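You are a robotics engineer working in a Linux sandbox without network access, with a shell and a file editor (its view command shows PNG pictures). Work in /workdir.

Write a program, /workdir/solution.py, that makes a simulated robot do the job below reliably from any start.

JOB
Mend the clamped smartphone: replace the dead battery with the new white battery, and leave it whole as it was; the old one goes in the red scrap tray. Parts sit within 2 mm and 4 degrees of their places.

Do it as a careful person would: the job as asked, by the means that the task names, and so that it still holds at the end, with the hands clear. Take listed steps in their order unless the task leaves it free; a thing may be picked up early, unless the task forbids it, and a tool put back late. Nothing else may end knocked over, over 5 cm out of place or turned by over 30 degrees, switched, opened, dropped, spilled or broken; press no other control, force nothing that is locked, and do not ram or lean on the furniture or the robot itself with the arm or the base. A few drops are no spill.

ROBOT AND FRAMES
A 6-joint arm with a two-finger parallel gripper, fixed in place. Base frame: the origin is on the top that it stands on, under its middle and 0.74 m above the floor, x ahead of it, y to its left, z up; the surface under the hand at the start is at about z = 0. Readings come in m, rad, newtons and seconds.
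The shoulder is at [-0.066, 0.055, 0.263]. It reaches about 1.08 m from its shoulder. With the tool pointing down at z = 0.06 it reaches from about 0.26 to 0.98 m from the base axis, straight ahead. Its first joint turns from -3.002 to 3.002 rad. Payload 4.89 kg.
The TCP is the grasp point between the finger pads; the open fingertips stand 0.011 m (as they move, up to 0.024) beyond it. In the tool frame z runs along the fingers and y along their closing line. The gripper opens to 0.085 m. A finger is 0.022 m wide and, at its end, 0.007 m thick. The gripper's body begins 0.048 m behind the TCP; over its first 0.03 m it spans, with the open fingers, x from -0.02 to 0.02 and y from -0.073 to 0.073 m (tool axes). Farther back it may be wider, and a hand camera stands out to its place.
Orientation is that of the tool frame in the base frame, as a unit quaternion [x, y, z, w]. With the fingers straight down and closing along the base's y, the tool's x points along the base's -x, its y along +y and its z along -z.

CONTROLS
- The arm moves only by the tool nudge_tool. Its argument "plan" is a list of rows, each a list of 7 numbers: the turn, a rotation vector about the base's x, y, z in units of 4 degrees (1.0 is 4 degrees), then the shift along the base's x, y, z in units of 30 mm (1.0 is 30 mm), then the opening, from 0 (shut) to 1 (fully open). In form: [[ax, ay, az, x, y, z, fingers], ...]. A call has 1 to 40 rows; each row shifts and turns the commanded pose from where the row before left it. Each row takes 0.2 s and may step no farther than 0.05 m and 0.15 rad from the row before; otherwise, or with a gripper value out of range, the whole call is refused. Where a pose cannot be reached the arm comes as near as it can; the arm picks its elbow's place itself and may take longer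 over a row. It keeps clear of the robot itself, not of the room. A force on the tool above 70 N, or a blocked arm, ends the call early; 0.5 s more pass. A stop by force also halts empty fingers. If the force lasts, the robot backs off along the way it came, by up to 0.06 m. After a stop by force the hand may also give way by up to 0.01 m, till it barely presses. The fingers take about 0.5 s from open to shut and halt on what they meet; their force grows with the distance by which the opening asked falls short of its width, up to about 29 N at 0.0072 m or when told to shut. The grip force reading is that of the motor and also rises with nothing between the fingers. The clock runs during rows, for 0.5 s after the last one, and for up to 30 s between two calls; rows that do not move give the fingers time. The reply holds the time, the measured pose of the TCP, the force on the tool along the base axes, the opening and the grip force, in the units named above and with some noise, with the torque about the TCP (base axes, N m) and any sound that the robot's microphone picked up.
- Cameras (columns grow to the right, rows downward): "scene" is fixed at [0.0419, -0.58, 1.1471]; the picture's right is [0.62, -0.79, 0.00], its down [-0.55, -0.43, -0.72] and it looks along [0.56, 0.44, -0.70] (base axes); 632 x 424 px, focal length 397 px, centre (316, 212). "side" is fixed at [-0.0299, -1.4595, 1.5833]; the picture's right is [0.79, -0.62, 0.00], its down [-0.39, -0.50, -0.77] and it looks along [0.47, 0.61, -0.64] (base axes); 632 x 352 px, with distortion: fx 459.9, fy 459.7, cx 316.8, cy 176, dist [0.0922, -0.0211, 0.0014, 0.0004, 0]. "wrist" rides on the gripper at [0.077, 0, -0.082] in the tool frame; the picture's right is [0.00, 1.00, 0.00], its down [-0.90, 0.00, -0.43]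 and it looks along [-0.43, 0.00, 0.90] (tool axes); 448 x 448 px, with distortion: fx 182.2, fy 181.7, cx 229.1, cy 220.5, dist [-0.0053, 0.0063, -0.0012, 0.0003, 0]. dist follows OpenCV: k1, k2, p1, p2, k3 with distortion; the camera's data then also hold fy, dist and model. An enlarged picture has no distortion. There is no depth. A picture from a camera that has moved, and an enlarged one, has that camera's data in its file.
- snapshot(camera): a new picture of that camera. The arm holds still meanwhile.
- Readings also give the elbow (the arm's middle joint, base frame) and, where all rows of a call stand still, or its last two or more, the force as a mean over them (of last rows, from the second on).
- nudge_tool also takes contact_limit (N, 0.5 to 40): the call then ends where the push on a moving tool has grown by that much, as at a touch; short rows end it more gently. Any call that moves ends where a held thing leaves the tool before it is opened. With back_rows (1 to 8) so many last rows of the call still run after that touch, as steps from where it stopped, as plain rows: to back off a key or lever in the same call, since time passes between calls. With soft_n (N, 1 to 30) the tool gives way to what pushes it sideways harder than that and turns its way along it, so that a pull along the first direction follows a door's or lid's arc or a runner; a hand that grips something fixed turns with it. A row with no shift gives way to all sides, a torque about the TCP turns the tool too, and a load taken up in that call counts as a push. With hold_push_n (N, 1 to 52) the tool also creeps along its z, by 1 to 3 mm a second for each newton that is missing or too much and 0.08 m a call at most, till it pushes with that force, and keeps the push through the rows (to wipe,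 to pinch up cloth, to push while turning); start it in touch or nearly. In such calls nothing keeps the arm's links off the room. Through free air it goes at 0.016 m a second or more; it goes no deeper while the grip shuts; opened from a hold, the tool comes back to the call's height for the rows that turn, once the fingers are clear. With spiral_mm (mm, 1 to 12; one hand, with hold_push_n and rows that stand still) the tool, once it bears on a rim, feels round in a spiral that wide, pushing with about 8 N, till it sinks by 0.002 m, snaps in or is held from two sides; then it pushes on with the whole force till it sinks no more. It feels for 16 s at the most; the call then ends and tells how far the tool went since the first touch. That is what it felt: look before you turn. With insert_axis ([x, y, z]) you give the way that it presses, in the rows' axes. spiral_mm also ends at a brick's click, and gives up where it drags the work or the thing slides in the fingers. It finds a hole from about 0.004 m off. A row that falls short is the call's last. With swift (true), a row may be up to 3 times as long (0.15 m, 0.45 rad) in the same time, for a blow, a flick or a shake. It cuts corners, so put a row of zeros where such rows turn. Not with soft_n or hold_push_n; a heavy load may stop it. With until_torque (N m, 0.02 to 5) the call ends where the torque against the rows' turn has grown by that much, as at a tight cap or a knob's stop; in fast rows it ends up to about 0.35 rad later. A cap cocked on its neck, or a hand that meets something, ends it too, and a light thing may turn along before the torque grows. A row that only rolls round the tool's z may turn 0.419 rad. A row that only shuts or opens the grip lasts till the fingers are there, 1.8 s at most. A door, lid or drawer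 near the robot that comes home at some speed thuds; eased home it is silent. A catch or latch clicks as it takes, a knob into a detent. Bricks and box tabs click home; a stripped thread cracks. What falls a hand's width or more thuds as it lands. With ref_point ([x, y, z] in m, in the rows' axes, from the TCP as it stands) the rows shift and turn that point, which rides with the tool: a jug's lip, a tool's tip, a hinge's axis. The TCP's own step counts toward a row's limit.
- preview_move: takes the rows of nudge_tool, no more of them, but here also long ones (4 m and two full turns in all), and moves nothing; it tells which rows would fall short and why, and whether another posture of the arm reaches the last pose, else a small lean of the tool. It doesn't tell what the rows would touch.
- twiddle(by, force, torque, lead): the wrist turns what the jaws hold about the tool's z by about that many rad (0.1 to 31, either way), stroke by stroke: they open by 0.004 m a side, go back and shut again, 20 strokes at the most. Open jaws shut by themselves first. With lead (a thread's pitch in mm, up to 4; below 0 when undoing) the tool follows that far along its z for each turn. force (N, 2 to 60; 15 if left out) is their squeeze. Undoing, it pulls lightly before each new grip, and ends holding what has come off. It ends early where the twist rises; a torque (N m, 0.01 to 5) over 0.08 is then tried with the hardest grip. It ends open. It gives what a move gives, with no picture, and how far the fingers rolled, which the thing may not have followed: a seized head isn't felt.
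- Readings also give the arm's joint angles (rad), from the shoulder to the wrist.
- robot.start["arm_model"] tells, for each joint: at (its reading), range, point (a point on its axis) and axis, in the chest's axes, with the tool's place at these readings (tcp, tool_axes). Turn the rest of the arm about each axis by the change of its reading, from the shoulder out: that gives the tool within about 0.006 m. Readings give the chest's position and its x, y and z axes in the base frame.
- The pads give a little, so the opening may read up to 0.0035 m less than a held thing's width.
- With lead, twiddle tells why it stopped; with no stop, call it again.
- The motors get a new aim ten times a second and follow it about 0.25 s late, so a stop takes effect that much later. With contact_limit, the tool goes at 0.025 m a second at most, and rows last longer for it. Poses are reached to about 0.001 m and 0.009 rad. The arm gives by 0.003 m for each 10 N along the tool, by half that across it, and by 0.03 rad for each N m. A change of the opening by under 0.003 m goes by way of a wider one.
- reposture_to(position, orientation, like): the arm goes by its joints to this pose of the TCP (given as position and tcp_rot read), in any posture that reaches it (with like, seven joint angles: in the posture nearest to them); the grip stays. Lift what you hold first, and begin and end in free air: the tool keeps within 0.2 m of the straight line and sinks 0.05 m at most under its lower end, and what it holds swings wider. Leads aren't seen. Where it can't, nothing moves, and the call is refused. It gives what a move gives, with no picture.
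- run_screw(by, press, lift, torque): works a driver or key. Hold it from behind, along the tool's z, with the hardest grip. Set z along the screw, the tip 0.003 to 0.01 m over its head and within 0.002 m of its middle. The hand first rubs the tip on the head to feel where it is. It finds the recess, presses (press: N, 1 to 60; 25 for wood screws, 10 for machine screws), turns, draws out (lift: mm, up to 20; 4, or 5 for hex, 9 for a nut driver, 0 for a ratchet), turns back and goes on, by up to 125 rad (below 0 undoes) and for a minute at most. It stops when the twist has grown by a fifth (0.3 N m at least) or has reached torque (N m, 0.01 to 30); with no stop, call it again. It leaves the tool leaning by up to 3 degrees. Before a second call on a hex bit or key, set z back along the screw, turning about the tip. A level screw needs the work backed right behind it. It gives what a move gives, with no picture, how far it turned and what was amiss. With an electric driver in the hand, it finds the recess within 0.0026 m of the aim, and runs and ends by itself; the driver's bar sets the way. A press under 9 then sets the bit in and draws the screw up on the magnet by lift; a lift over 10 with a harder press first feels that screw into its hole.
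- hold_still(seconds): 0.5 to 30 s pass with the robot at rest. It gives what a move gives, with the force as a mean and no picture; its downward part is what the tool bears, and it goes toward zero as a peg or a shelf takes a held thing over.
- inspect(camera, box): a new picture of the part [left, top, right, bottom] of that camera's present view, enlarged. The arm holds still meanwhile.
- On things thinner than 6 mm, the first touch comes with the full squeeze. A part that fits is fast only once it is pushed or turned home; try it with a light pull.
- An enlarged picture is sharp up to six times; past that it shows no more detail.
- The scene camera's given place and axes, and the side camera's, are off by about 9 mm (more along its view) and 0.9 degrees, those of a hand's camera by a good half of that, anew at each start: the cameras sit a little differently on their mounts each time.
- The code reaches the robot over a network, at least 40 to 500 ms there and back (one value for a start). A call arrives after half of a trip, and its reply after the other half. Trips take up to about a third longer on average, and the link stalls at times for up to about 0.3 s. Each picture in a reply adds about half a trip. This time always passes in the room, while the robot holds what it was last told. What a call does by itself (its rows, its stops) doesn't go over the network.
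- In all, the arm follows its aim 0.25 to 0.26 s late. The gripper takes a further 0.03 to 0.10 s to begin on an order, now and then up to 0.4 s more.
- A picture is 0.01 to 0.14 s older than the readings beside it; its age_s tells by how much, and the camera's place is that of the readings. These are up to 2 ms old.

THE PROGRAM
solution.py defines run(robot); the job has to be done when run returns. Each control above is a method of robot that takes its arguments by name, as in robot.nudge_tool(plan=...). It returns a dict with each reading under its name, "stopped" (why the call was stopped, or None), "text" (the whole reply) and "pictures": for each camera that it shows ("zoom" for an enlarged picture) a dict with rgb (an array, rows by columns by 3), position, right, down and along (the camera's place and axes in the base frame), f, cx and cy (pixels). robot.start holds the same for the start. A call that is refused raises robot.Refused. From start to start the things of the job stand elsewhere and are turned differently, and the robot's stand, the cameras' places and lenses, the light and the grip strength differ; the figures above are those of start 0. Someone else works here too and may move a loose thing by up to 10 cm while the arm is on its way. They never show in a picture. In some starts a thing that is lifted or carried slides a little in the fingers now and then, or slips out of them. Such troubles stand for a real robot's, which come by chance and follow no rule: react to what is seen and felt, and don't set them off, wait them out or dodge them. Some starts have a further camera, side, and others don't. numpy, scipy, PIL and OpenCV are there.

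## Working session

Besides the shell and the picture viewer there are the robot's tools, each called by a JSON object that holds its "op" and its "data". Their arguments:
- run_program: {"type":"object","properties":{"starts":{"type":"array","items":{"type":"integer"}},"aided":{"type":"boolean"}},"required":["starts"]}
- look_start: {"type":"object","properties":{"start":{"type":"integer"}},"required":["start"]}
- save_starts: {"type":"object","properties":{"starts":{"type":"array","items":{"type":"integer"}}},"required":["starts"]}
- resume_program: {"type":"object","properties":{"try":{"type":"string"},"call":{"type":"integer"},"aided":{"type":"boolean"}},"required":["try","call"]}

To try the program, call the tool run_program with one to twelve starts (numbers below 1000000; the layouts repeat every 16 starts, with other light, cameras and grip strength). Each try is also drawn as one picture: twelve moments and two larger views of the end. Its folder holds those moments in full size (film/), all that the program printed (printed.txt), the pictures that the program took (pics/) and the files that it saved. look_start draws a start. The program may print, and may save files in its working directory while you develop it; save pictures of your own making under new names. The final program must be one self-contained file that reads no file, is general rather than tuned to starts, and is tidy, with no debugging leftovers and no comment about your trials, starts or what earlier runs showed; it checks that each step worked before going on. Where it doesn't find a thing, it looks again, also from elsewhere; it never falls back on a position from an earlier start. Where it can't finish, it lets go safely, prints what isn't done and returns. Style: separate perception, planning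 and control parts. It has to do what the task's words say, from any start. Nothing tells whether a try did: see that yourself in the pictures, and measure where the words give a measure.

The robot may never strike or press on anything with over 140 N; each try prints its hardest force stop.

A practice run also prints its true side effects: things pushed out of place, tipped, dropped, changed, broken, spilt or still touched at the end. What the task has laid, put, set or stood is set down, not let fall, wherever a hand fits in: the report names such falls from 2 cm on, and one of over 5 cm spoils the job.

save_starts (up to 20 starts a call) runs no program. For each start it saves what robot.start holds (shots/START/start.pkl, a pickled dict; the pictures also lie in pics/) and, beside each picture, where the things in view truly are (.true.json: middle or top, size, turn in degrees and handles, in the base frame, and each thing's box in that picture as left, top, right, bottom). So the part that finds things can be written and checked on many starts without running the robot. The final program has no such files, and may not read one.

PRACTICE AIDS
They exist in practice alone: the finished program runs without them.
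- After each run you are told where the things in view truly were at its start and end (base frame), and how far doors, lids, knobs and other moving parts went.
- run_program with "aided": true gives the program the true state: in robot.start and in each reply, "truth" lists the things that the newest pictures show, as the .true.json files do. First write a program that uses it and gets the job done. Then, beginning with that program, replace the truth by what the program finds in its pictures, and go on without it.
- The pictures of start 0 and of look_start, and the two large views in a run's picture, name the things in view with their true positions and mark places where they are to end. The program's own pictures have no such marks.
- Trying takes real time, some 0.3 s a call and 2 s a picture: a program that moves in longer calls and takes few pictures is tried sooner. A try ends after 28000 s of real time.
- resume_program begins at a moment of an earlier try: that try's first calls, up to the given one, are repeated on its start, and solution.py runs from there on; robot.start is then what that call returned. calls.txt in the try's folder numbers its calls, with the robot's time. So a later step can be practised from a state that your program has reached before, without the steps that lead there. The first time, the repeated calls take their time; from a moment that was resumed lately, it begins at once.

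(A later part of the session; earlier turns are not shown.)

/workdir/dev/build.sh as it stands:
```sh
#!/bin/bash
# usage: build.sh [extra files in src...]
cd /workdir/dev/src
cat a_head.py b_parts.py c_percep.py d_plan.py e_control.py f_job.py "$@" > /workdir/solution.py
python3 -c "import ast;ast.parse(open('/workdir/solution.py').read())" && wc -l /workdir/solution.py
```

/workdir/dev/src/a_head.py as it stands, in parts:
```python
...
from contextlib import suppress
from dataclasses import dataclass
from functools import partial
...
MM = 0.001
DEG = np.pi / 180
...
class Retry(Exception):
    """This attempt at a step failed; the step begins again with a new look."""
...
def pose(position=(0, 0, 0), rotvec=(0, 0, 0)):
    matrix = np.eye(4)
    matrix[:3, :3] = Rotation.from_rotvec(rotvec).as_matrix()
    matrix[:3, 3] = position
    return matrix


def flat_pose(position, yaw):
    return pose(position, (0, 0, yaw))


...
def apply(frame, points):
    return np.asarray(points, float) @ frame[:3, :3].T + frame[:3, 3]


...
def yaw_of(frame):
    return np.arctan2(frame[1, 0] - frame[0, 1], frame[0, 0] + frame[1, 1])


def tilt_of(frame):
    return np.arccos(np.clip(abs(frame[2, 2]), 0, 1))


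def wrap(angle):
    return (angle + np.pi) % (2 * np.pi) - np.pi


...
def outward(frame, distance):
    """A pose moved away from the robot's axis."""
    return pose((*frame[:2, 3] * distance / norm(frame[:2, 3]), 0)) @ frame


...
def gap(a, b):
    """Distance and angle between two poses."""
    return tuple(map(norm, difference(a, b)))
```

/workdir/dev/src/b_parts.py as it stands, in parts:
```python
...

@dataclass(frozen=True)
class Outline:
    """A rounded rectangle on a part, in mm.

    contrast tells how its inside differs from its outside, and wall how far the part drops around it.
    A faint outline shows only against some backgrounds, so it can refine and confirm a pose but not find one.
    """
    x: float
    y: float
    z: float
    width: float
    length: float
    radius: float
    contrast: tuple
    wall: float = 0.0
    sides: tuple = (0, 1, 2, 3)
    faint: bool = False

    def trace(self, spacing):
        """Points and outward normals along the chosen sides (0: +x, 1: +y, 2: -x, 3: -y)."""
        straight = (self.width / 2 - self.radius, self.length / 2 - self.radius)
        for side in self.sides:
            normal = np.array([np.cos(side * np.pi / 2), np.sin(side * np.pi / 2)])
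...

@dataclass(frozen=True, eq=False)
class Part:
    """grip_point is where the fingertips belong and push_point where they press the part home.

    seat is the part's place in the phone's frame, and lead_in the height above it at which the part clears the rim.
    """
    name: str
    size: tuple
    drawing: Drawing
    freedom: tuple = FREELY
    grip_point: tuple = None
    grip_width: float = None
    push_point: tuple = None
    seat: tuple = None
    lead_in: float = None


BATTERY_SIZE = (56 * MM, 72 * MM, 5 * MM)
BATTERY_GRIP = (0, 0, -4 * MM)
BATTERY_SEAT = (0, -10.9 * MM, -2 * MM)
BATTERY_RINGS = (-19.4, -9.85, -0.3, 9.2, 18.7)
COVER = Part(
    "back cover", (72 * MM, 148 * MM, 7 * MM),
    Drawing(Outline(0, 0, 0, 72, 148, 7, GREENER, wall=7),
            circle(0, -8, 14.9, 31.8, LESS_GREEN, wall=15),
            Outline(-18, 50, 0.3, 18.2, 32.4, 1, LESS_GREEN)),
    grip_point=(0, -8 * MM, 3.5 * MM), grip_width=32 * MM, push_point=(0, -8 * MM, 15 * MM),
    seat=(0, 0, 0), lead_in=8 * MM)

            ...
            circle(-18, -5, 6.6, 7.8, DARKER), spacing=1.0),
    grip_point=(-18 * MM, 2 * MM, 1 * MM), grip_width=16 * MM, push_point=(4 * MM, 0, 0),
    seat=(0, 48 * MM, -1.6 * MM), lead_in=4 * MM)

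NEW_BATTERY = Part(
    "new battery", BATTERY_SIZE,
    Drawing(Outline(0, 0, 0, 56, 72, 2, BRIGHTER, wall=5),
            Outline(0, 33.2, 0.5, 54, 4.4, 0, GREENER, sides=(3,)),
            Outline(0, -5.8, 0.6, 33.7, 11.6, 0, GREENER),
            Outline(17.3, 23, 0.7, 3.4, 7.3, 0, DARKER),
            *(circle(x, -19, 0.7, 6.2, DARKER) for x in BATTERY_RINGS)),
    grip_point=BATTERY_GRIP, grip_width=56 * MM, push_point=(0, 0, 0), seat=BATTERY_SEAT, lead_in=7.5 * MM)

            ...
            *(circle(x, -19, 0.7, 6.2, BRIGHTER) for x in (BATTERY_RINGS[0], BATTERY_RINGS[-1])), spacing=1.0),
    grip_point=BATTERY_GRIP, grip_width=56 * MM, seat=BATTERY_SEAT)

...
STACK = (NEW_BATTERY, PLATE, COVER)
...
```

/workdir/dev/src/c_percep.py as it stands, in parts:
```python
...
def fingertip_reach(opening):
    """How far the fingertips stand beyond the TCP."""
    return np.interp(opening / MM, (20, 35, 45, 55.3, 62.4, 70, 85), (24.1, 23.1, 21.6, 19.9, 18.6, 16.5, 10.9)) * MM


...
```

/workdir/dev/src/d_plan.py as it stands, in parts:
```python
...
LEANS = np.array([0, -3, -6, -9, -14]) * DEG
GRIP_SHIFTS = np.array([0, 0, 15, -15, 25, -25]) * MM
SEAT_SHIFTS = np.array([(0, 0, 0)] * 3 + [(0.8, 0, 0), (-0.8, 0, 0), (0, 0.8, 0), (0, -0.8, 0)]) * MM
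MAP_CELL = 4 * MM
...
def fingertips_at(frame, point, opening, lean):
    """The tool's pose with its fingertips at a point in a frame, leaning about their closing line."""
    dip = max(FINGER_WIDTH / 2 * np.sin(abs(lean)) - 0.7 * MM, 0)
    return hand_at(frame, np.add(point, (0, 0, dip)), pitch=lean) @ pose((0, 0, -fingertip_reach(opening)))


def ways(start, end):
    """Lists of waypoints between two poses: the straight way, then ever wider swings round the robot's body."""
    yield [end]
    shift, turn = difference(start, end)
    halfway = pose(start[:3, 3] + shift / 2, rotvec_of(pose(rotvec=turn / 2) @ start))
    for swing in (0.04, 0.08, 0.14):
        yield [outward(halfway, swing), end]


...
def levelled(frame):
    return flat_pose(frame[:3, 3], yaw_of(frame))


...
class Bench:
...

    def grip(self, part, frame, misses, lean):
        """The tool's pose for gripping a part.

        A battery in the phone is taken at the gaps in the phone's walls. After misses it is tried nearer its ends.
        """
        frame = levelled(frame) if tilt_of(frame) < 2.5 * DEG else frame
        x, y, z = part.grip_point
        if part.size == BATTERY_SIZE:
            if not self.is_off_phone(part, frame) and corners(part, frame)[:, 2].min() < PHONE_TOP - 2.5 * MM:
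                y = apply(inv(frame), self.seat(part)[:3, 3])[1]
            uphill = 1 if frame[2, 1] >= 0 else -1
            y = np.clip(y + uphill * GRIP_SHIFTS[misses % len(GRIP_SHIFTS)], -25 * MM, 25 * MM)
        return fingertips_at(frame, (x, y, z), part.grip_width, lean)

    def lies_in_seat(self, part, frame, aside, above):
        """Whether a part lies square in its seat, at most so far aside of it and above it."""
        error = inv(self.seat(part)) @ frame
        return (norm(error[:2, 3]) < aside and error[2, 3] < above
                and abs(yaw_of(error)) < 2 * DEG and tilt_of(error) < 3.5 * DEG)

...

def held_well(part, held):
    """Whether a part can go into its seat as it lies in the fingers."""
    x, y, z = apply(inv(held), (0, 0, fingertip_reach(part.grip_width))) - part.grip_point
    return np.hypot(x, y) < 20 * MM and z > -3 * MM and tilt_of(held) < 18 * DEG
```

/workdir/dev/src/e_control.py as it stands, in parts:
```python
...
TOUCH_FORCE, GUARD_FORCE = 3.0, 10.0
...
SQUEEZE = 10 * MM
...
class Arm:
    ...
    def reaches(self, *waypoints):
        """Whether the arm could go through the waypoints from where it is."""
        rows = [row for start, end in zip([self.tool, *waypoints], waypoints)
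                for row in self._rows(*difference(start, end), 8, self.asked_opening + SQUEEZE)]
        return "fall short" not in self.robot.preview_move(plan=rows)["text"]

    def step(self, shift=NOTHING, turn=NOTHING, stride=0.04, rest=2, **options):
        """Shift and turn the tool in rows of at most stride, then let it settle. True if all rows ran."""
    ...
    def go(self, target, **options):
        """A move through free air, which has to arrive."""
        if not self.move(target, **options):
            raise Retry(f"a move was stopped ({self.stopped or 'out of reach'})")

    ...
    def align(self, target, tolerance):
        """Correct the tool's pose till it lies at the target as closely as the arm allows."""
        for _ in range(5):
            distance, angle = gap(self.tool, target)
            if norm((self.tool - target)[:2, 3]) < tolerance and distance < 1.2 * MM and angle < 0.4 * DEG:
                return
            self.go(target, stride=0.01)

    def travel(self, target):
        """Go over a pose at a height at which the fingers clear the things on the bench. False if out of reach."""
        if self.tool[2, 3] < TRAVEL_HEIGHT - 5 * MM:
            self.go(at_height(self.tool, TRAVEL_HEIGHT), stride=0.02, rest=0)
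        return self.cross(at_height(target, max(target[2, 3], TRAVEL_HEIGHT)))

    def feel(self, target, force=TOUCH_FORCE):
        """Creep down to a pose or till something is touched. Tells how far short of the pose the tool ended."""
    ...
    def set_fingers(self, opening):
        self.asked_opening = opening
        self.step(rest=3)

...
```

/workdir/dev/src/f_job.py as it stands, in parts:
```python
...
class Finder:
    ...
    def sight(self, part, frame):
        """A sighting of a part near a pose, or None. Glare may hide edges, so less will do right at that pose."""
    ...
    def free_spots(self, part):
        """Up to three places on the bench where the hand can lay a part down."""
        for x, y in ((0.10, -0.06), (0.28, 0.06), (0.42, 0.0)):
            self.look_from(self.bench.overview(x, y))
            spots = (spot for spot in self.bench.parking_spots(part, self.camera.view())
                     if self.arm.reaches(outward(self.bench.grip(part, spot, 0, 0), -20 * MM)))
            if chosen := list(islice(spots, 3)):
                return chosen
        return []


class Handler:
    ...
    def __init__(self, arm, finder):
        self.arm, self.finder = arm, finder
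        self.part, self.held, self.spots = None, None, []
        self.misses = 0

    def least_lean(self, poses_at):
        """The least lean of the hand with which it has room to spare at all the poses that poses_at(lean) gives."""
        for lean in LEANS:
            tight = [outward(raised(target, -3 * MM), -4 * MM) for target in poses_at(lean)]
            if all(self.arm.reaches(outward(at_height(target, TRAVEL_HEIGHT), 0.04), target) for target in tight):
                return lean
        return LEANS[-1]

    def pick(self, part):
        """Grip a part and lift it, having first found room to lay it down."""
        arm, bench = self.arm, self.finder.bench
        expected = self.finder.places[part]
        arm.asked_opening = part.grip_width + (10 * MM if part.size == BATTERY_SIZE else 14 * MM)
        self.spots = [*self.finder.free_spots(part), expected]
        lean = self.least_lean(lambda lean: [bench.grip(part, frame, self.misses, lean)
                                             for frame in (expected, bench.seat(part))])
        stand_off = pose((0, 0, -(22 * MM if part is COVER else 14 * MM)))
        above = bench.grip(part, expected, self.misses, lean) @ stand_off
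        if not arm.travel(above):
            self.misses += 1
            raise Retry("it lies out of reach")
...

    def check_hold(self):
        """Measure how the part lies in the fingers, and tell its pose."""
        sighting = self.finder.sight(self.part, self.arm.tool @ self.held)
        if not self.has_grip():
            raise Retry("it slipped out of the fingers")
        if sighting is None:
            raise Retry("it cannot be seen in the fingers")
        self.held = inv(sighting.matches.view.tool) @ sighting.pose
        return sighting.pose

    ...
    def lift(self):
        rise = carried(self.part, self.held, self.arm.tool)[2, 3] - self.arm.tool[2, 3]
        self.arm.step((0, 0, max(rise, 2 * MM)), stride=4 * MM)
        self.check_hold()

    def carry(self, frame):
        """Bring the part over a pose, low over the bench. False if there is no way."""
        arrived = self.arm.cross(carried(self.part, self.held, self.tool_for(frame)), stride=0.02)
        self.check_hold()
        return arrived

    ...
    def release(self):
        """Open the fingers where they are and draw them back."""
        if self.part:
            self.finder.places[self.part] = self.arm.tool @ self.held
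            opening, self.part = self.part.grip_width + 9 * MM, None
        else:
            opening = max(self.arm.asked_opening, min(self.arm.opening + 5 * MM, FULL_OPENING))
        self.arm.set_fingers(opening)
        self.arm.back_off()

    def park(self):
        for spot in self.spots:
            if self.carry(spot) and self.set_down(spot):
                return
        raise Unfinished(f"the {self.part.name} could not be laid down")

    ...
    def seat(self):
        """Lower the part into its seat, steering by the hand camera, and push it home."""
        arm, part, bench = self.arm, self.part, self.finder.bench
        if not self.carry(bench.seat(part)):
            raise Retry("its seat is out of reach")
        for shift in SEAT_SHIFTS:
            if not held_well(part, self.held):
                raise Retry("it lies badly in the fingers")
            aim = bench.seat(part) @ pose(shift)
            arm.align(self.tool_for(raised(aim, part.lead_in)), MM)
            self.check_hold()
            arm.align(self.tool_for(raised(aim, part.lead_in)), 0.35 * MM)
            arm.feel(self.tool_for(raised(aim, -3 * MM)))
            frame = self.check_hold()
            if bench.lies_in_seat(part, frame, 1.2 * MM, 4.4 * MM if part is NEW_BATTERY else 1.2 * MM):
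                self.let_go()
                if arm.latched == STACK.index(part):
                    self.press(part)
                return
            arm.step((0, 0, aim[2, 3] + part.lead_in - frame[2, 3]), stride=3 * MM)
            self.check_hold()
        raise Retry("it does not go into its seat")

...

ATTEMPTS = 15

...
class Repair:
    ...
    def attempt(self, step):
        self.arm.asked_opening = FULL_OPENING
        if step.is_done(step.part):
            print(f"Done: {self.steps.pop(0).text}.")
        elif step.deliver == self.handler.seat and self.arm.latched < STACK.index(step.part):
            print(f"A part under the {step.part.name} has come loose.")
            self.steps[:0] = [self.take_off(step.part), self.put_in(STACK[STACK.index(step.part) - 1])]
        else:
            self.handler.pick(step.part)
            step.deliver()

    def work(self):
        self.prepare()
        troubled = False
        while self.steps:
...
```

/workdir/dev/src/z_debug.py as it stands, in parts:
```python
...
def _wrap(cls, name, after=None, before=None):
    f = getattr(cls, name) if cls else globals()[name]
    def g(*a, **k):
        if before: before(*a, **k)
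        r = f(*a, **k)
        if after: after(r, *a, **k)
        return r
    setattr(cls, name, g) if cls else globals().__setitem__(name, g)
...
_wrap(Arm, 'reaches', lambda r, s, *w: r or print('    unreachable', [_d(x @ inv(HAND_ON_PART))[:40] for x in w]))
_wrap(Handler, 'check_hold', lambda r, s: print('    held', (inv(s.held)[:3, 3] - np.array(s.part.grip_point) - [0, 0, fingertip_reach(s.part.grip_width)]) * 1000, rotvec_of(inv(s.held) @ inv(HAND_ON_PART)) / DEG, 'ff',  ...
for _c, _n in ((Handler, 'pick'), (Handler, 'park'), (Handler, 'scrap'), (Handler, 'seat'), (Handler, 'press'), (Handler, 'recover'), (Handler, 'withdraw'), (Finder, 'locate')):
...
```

View /tmp/m.png

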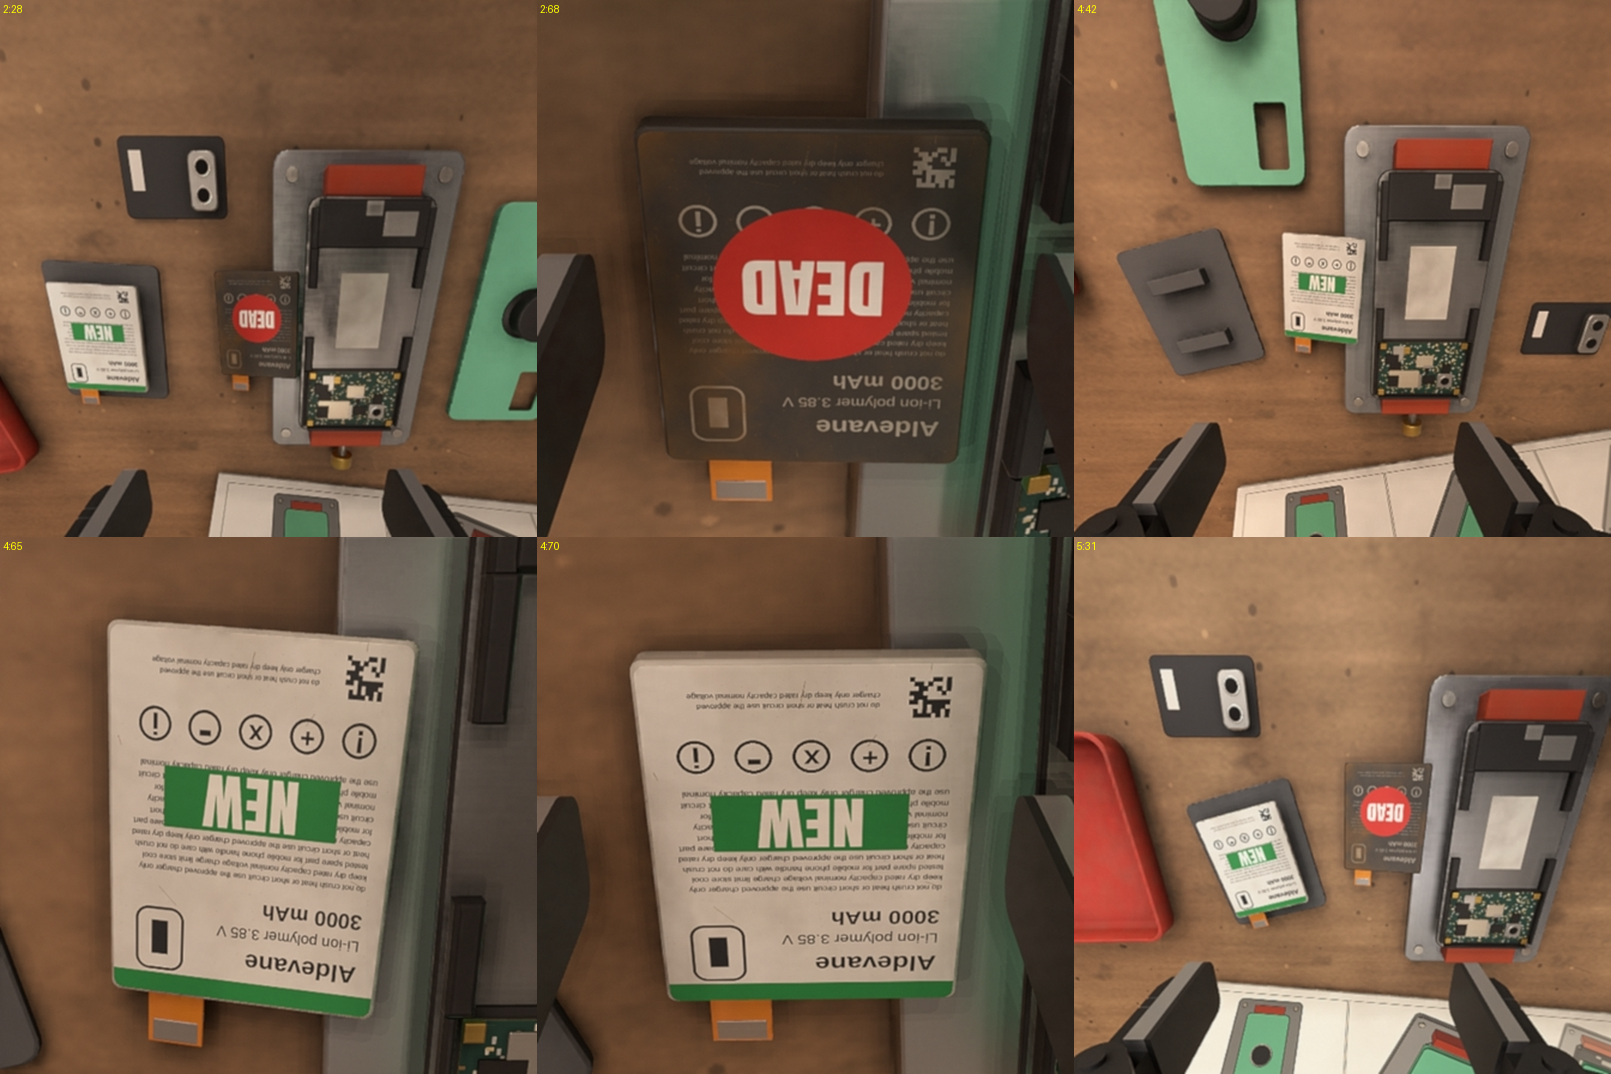

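```bash
cd /workdir; for p in "back cover" "camera cover plate" "new battery"; do echo "== $p"; grep -h -A1 "feel short" runs/0{2[0-7],30}_start*/printed.txt | grep "sight $p" | sed 's/.*q [0-9.]* //' | cut -c1-110; done
```

```text
== back cover
[ 0.23  0.01 32.08] yaw 0.04 tilt [ 0.02 -0.04] TRUE [0.404, 0.28, 0.036] 0.0 tilt 0
[-0.7  -0.74 32.5 ] yaw 0.00 tilt [ 0.   -0.22] TRUE [0.18, -0.254, 0.036] -90.0 tilt 0
[ 0.14 -0.51 33.28] yaw 0.10 tilt [-0.15 -0.53] TRUE [0.354, 0.279, 0.037] 0.0 tilt 1
[-0.32 -0.25 33.29] yaw 0.09 tilt [ 0.21 -0.63] TRUE [0.354, 0.279, 0.038] 0.0 tilt 1
[-0.09  0.01 31.91] yaw 0.06 tilt [ 0.15 -0.02] TRUE [0.354, 0.28, 0.036] 0.0 tilt 0
[-0.11 -0.15 31.88] yaw -0.02 tilt [-0.    0.08] TRUE [0.304, 0.18, 0.036] 0.0 tilt 0
[ 0.43 -0.59 35.24] yaw 0.15 tilt [ 0.15 -0.18] TRUE [0.254, 0.279, 0.04] 0.0 tilt 0
[-0.32  1.   33.32] yaw -0.11 tilt [0.12 1.2 ] TRUE [0.254, 0.281, 0.037] 0.0 tilt 1
[ 0.5   0.94 32.89] yaw -0.03 tilt [-0.05  0.18] TRUE [0.254, 0.28, 0.037] 0.0 tilt 0
[ 0.72 -0.17 32.92] yaw -0.02 tilt [-0.22 -0.22] TRUE [0.28, -0.204, 0.037] -90.0 tilt 0
[-0.27 -0.01 31.89] yaw 0.02 tilt [-0.    0.08] TRUE [0.254, 0.28, 0.036] 0.0 tilt 0
== camera cover plate
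[ 0.04 47.98 30.28] yaw -0.06 tilt [ 0.35 -0.07] TRUE [0.404, 0.328, 0.032] -1.0 tilt 0
[-0.07 48.1  30.28] yaw -0.27 tilt [-0.59 -0.14] TRUE [0.228, -0.254, 0.032] -90.0 tilt 0
[ 0.   48.56 30.39] yaw 0.29 tilt [-0.46  0.06] TRUE [0.354, 0.328, 0.032] 1.0 tilt 0
[ 0.13 48.22 31.65] yaw -0.33 tilt [-0.21 -0.1 ] TRUE [0.304, 0.228, 0.034] 0.0 tilt 0
[ 0.57 48.3  31.31] yaw -0.41 tilt [-1.06 -0.85] TRUE [0.304, 0.228, 0.033] 0.0 tilt 0
[-0.34 48.08 30.81] yaw 0.48 tilt [0.54 0.01] TRUE [0.254, 0.328, 0.032] 0.0 tilt 0
[-0.24 48.39 31.46] yaw 0.04 tilt [ 0.57 -0.03] TRUE [0.328, -0.204, 0.033] -90.0 tilt 0
[-0.16 48.48 30.15] yaw -0.75 tilt [-1.46  0.12] TRUE [0.254, 0.328, 0.032] 1.0 tilt 0
== new battery
[ -0.26 -10.7   30.93] yaw 0.33 tilt [0.02 0.11] TRUE [0.403, 0.275, 0.029] 0.0 tilt 0
[  0.75 -10.28  30.84] yaw -0.02 tilt [-0.08 -0.02] TRUE [0.175, -0.255, 0.029] -90.0 tilt 0
[  0.95 -10.46  31.92] yaw -0.08 tilt [-0.32 -1.04] TRUE [0.175, -0.255, 0.031] -90.0 tilt 1
[  0.42 -10.91  30.83] yaw -0.39 tilt [-0.1  -0.06] TRUE [0.354, 0.275, 0.029] 0.0 tilt 0
[ -0.02 -10.99  31.16] yaw 0.11 tilt [-0.08 -0.  ] TRUE [0.304, 0.175, 0.029] 0.0 tilt 0
[ -0.31 -11.25  30.29] yaw -0.13 tilt [-0.25  0.03] TRUE [0.254, 0.274, 0.028] 0.0 tilt 0
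[  0.24 -10.51  30.03] yaw 0.02 tilt [-0.22 -0.19] TRUE [0.275, -0.204, 0.028] -90.0 tilt 0
[ -0.45 -10.61  31.11] yaw 0.01 tilt [-0.29 -0.03] TRUE [0.254, 0.275, 0.029] 0.0 tilt 0
```

```bash
cd /workdir; cp -r dev/src /tmp/src_030; python3 - <<'EOF'
def sub(path, old, new):
    s=open(path).read()
    assert s.count(old)==1, (path, old, s.count(old))
    open(path,'w').write(s.replace(old,new))
B='dev/src/b_parts.py'
sub(B,'''@dataclass(frozen=True, eq=False)
class Part:
    """grip_point is where the fingertips belong and push_point where they press the part home.

    seat is the part's place in the phone's frame, and lead_in the height above it at which the part clears the rim.
    """''','''@dataclass(frozen=True)
class Grip:
    """Where the fingertips belong on a part, how wide it is there, and how far the hand is turned from crosswise."""
    point: tuple
    width: float
    turn: float = 0.0


def crosswise(x, y, z, width):
    return Grip((x * MM, y * MM, z * MM), width * MM)


def lengthwise(x, y, z, width):
    return Grip((x * MM, y * MM, z * MM), width * MM, -90 * DEG)


@dataclass(frozen=True, eq=False)
class Part:
    """The first of a part's grips is the usual one, and push_point is where the fingertips press it home.

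    seat is the part's place in the phone's frame, and lead_in the height above it at which the part clears the rim.
    """''')
sub(B,'''    grip_point: tuple = None
    grip_width: float = None
''','''    grips: tuple = ()
''')
sub(B,'''BATTERY_GRIP = (0, 0, -4 * MM)
''','''BATTERY_GRIPS = (crosswise(0, 0, -4, 56), lengthwise(-3, 0, -4, 72), crosswise(0, 0, -4, 56),
                 crosswise(0, 15, -4, 56), lengthwise(10, 0, -4, 72), crosswise(0, -15, -4, 56),
                 lengthwise(-15, 0, -4, 72), crosswise(0, 25, -4, 56), crosswise(0, -25, -4, 56))
''')
sub(B,'''    grip_point=(0, -8 * MM, 3.5 * MM), grip_width=32 * MM, push_point=(0, -8 * MM, 15 * MM),
''','''    grips=(crosswise(0, -8, 3.5, 32),) * 2 + (lengthwise(0, -8, 3.5, 32),), push_point=(0, -8 * MM, 15 * MM),
''')
sub(B,'''    grip_point=(-18 * MM, 2 * MM, 1 * MM), grip_width=16 * MM, push_point=(4 * MM, 0, 0),
''','''    grips=(crosswise(-18, 2, 1, 16),) * 2 + (lengthwise(-18, 2, 1, 30),), push_point=(4 * MM, 0, 0),
''')
sub(B,'''    grip_point=BATTERY_GRIP, grip_width=56 * MM, push_point=(0, 0, 0), seat''','''    grips=BATTERY_GRIPS, push_point=(0, 0, 0), seat''')
sub(B,'''    grip_point=BATTERY_GRIP, grip_width=56 * MM, seat=BATTERY_SEAT)''','''    grips=BATTERY_GRIPS, seat=BATTERY_SEAT)''')
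sub('dev/src/a_head.py','from dataclasses import dataclass','from dataclasses import dataclass, replace')
D='dev/src/d_plan.py'
sub(D,'''GRIP_SHIFTS = np.array([0, 0, 15, -15, 25, -25]) * MM
''','''HAND_TURNS, STEEPEST_HAND = (-120 * DEG, 60 * DEG), 15 * DEG
''')
sub(D,'''def ways(start, end):''','''def gripping(grip, frame, lean):
    """The tool's pose for a grip on a part. The fingers close parallel to its top, but tip with it only so far."""
    spot = (levelled(frame) if tilt_of(frame) < 2.5 * DEG else frame) @ flat_pose(grip.point, grip.turn)
    slope = np.arcsin(spot[2, 1])
    spot = spot @ pose(rotvec=(np.clip(slope, -STEEPEST_HAND, STEEPEST_HAND) - slope, 0, 0))
    return fingertips_at(spot, (0, 0, 0), grip.width, lean)


def ways(start, end):''')
s=open(D).read()
a=s.index('    def grip(self, part, frame, misses, lean):'); b=s.index('    def lies_in_seat')
s=s[:a]+'''    def excess_turn(self, frame, turn):
        """How far beyond its range the hand would be if it were turned so far from crosswise over a part."""
        middle = np.mean(HAND_TURNS)
        hand = middle + wrap(yaw_of(frame) + turn - yaw_of(self.frame) - middle)
        return hand - np.clip(hand, *HAND_TURNS)

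    def choose_grip(self, part, frame, misses):
        """The grip to try after so many misses. Grips with which the fingers close most nearly level come first.

        A battery in the phone is taken at the gaps in the phone's walls.
        """
        grips = sorted(part.grips, key=lambda grip: int(abs((frame @ flat_pose(grip.point, grip.turn))[2, 1]) / 0.09))
        x, y, z = apply(inv(frame), self.seat(part)[:3, 3])
        if part.size == BATTERY_SIZE and abs(x) < 10 * MM and abs(y) < 40 * MM and z > -4 * MM:
            grips = [replace(grip, point=(0, np.clip(grip.point[1] + y, -25 * MM, 25 * MM), grip.point[2]))
                     if grip.turn == 0 else grip for grip in grips if grip.turn == 0 or tilt_of(frame) > 3 * DEG]
        grip = grips[misses % len(grips)]
        return grip if abs(self.excess_turn(frame, grip.turn)) < 5 * DEG else replace(grip, turn=grip.turn + np.pi)

'''+s[b:]
a=s.index('def held_well(part, held):')
s=s[:a]+'''def held_well(part, held):
    """Whether a part can go into its seat as it lies in the fingers."""
    usual = part.grips[0]
    x, y, z = apply(inv(held), (0, 0, fingertip_reach(usual.width))) - usual.point
    return np.hypot(x, y) < 20 * MM and z > -3 * MM and tilt_of(held) < 18 * DEG


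'''
open(D,'w').write(s)
F='dev/src/f_job.py'
sub(F,'self.arm.reaches(outward(self.bench.grip(part, spot, 0, 0), -20 * MM)))','self.arm.reaches(outward(gripping(part.grips[0], spot, 0), -20 * MM)))')
sub(F,'''        self.part, self.held, self.spots = None, None, []
''','''        self.part, self.grip, self.held, self.spots = None, None, None, []
''')
s=open(F).read()
a=s.index('        arm.asked_opening = part.grip_width + (10'); b=s.index('    def check_hold')
s=s[:a]+'''        self.grip = grip = bench.choose_grip(part, expected, self.misses)
        arm.asked_opening = grip.width + (10 * MM if part.size == BATTERY_SIZE else 14 * MM)
        self.spots = [*self.finder.free_spots(part), expected]
        frames = [expected, bench.seat(part)] if part in STACK and grip.turn == 0 else [expected]
        lean = self.least_lean(lambda lean: [gripping(grip, frame, lean) for frame in frames])
        stand_off = pose((0, 0, -(22 * MM if part is COVER else 14 * MM)))
        above = gripping(grip, expected, lean) @ stand_off
        self.misses += 1
        if not arm.travel(above):
            raise Retry("it lies out of reach")
        arm.go(above, stride=5 * MM, rest=3, contact_limit=GUARD_FORCE)
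        sighting = self.finder.sight(part, expected)
        if sighting is None or gap(sighting.pose, expected)[0] > 10 * MM:
            self.misses -= sighting is not None
            raise Retry("it is no longer where it was")
        target = gripping(grip, sighting.pose, lean)
        arm.align(target @ stand_off, 0.6 * MM)
        if arm.feel(target) > 1.2 * MM:
            raise Retry("the fingers met something on the way down")
        arm.set_fingers(grip.width - SQUEEZE)
        if abs(arm.opening - grip.width + MM) > 3 * MM:
            raise Retry("the fingers did not close on it")
        self.part, self.held = part, inv(arm.tool) @ sighting.pose
        self.lift()
        self.misses = 0
        if part in STACK:
            arm.latched = min(arm.latched, STACK.index(part))

    def has_grip(self):
        return self.part is not None and self.arm.opening > self.grip.width - SQUEEZE / 2

'''+s[b:]
open(F,'w').write(s)
sub(F,'self.part.grip_width + 9 * MM, None','self.grip.width + 9 * MM, None')
sub(F,'''        for spot in self.spots:
            if self.carry(spot)''','''        for spot in self.spots:
            spot = spot @ flat_pose((0, 0, 0), -self.finder.bench.excess_turn(spot, self.grip.turn))
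            if self.carry(spot)''')
sub(F,'4.4 * MM if part is NEW_BATTERY else 1.2 * MM','4.4 * MM if part is NEW_BATTERY else 2 * MM')
sub(F,'''            self.handler.pick(step.part)
            step.deliver()
''','''            self.handler.pick(step.part)
            if self.handler.grip.turn == 0:
                step.deliver()
            else:
                self.handler.park()
''')
sub(F,'ATTEMPTS = 15','ATTEMPTS = 24')
Z='dev/src/z_debug.py'
sub(Z,"np.array(s.part.grip_point) - [0, 0, fingertip_reach(s.part.grip_width)]","np.array(s.grip.point) - [0, 0, fingertip_reach(s.grip.width)]")
open(Z,'a').write('''
_wrap(Bench, 'choose_grip', lambda g, b, part, frame, misses: print('    grip', np.array(g.point) * 1000, round(g.turn / DEG), 'misses', misses))
''')
EOF
grep -n "grip_width\|grip_point\|GRIP_SHIFTS" dev/src/[a-f]*.py dev/src/z*.py; dev/build.sh z_debug.py
```

```text
1257 /workdir/solution.py
```

```bash
cd /workdir; python3 - <<'EOF'
def sub(path, old, new):
    s=open(path).read()
    assert s.count(old)==1, (path, old, s.count(old))
    open(path,'w').write(s.replace(old,new))
sub('dev/src/b_parts.py','(crosswise(0, 0, -4, 56), lengthwise(-3, 0, -4, 72), crosswise(0, 0, -4, 56),','(crosswise(0, 0, -4, 56), crosswise(0, 0, -4, 56), lengthwise(-3, 0, -4, 72),')
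sub('dev/src/f_job.py','            self.misses -= sighting is not None\n','')
sub('dev/src/d_plan.py','z > -4 * MM:','z > -5.5 * MM:')
EOF
dev/build.sh z_debug.py
```

```text
1256 /workdir/solution.py
```

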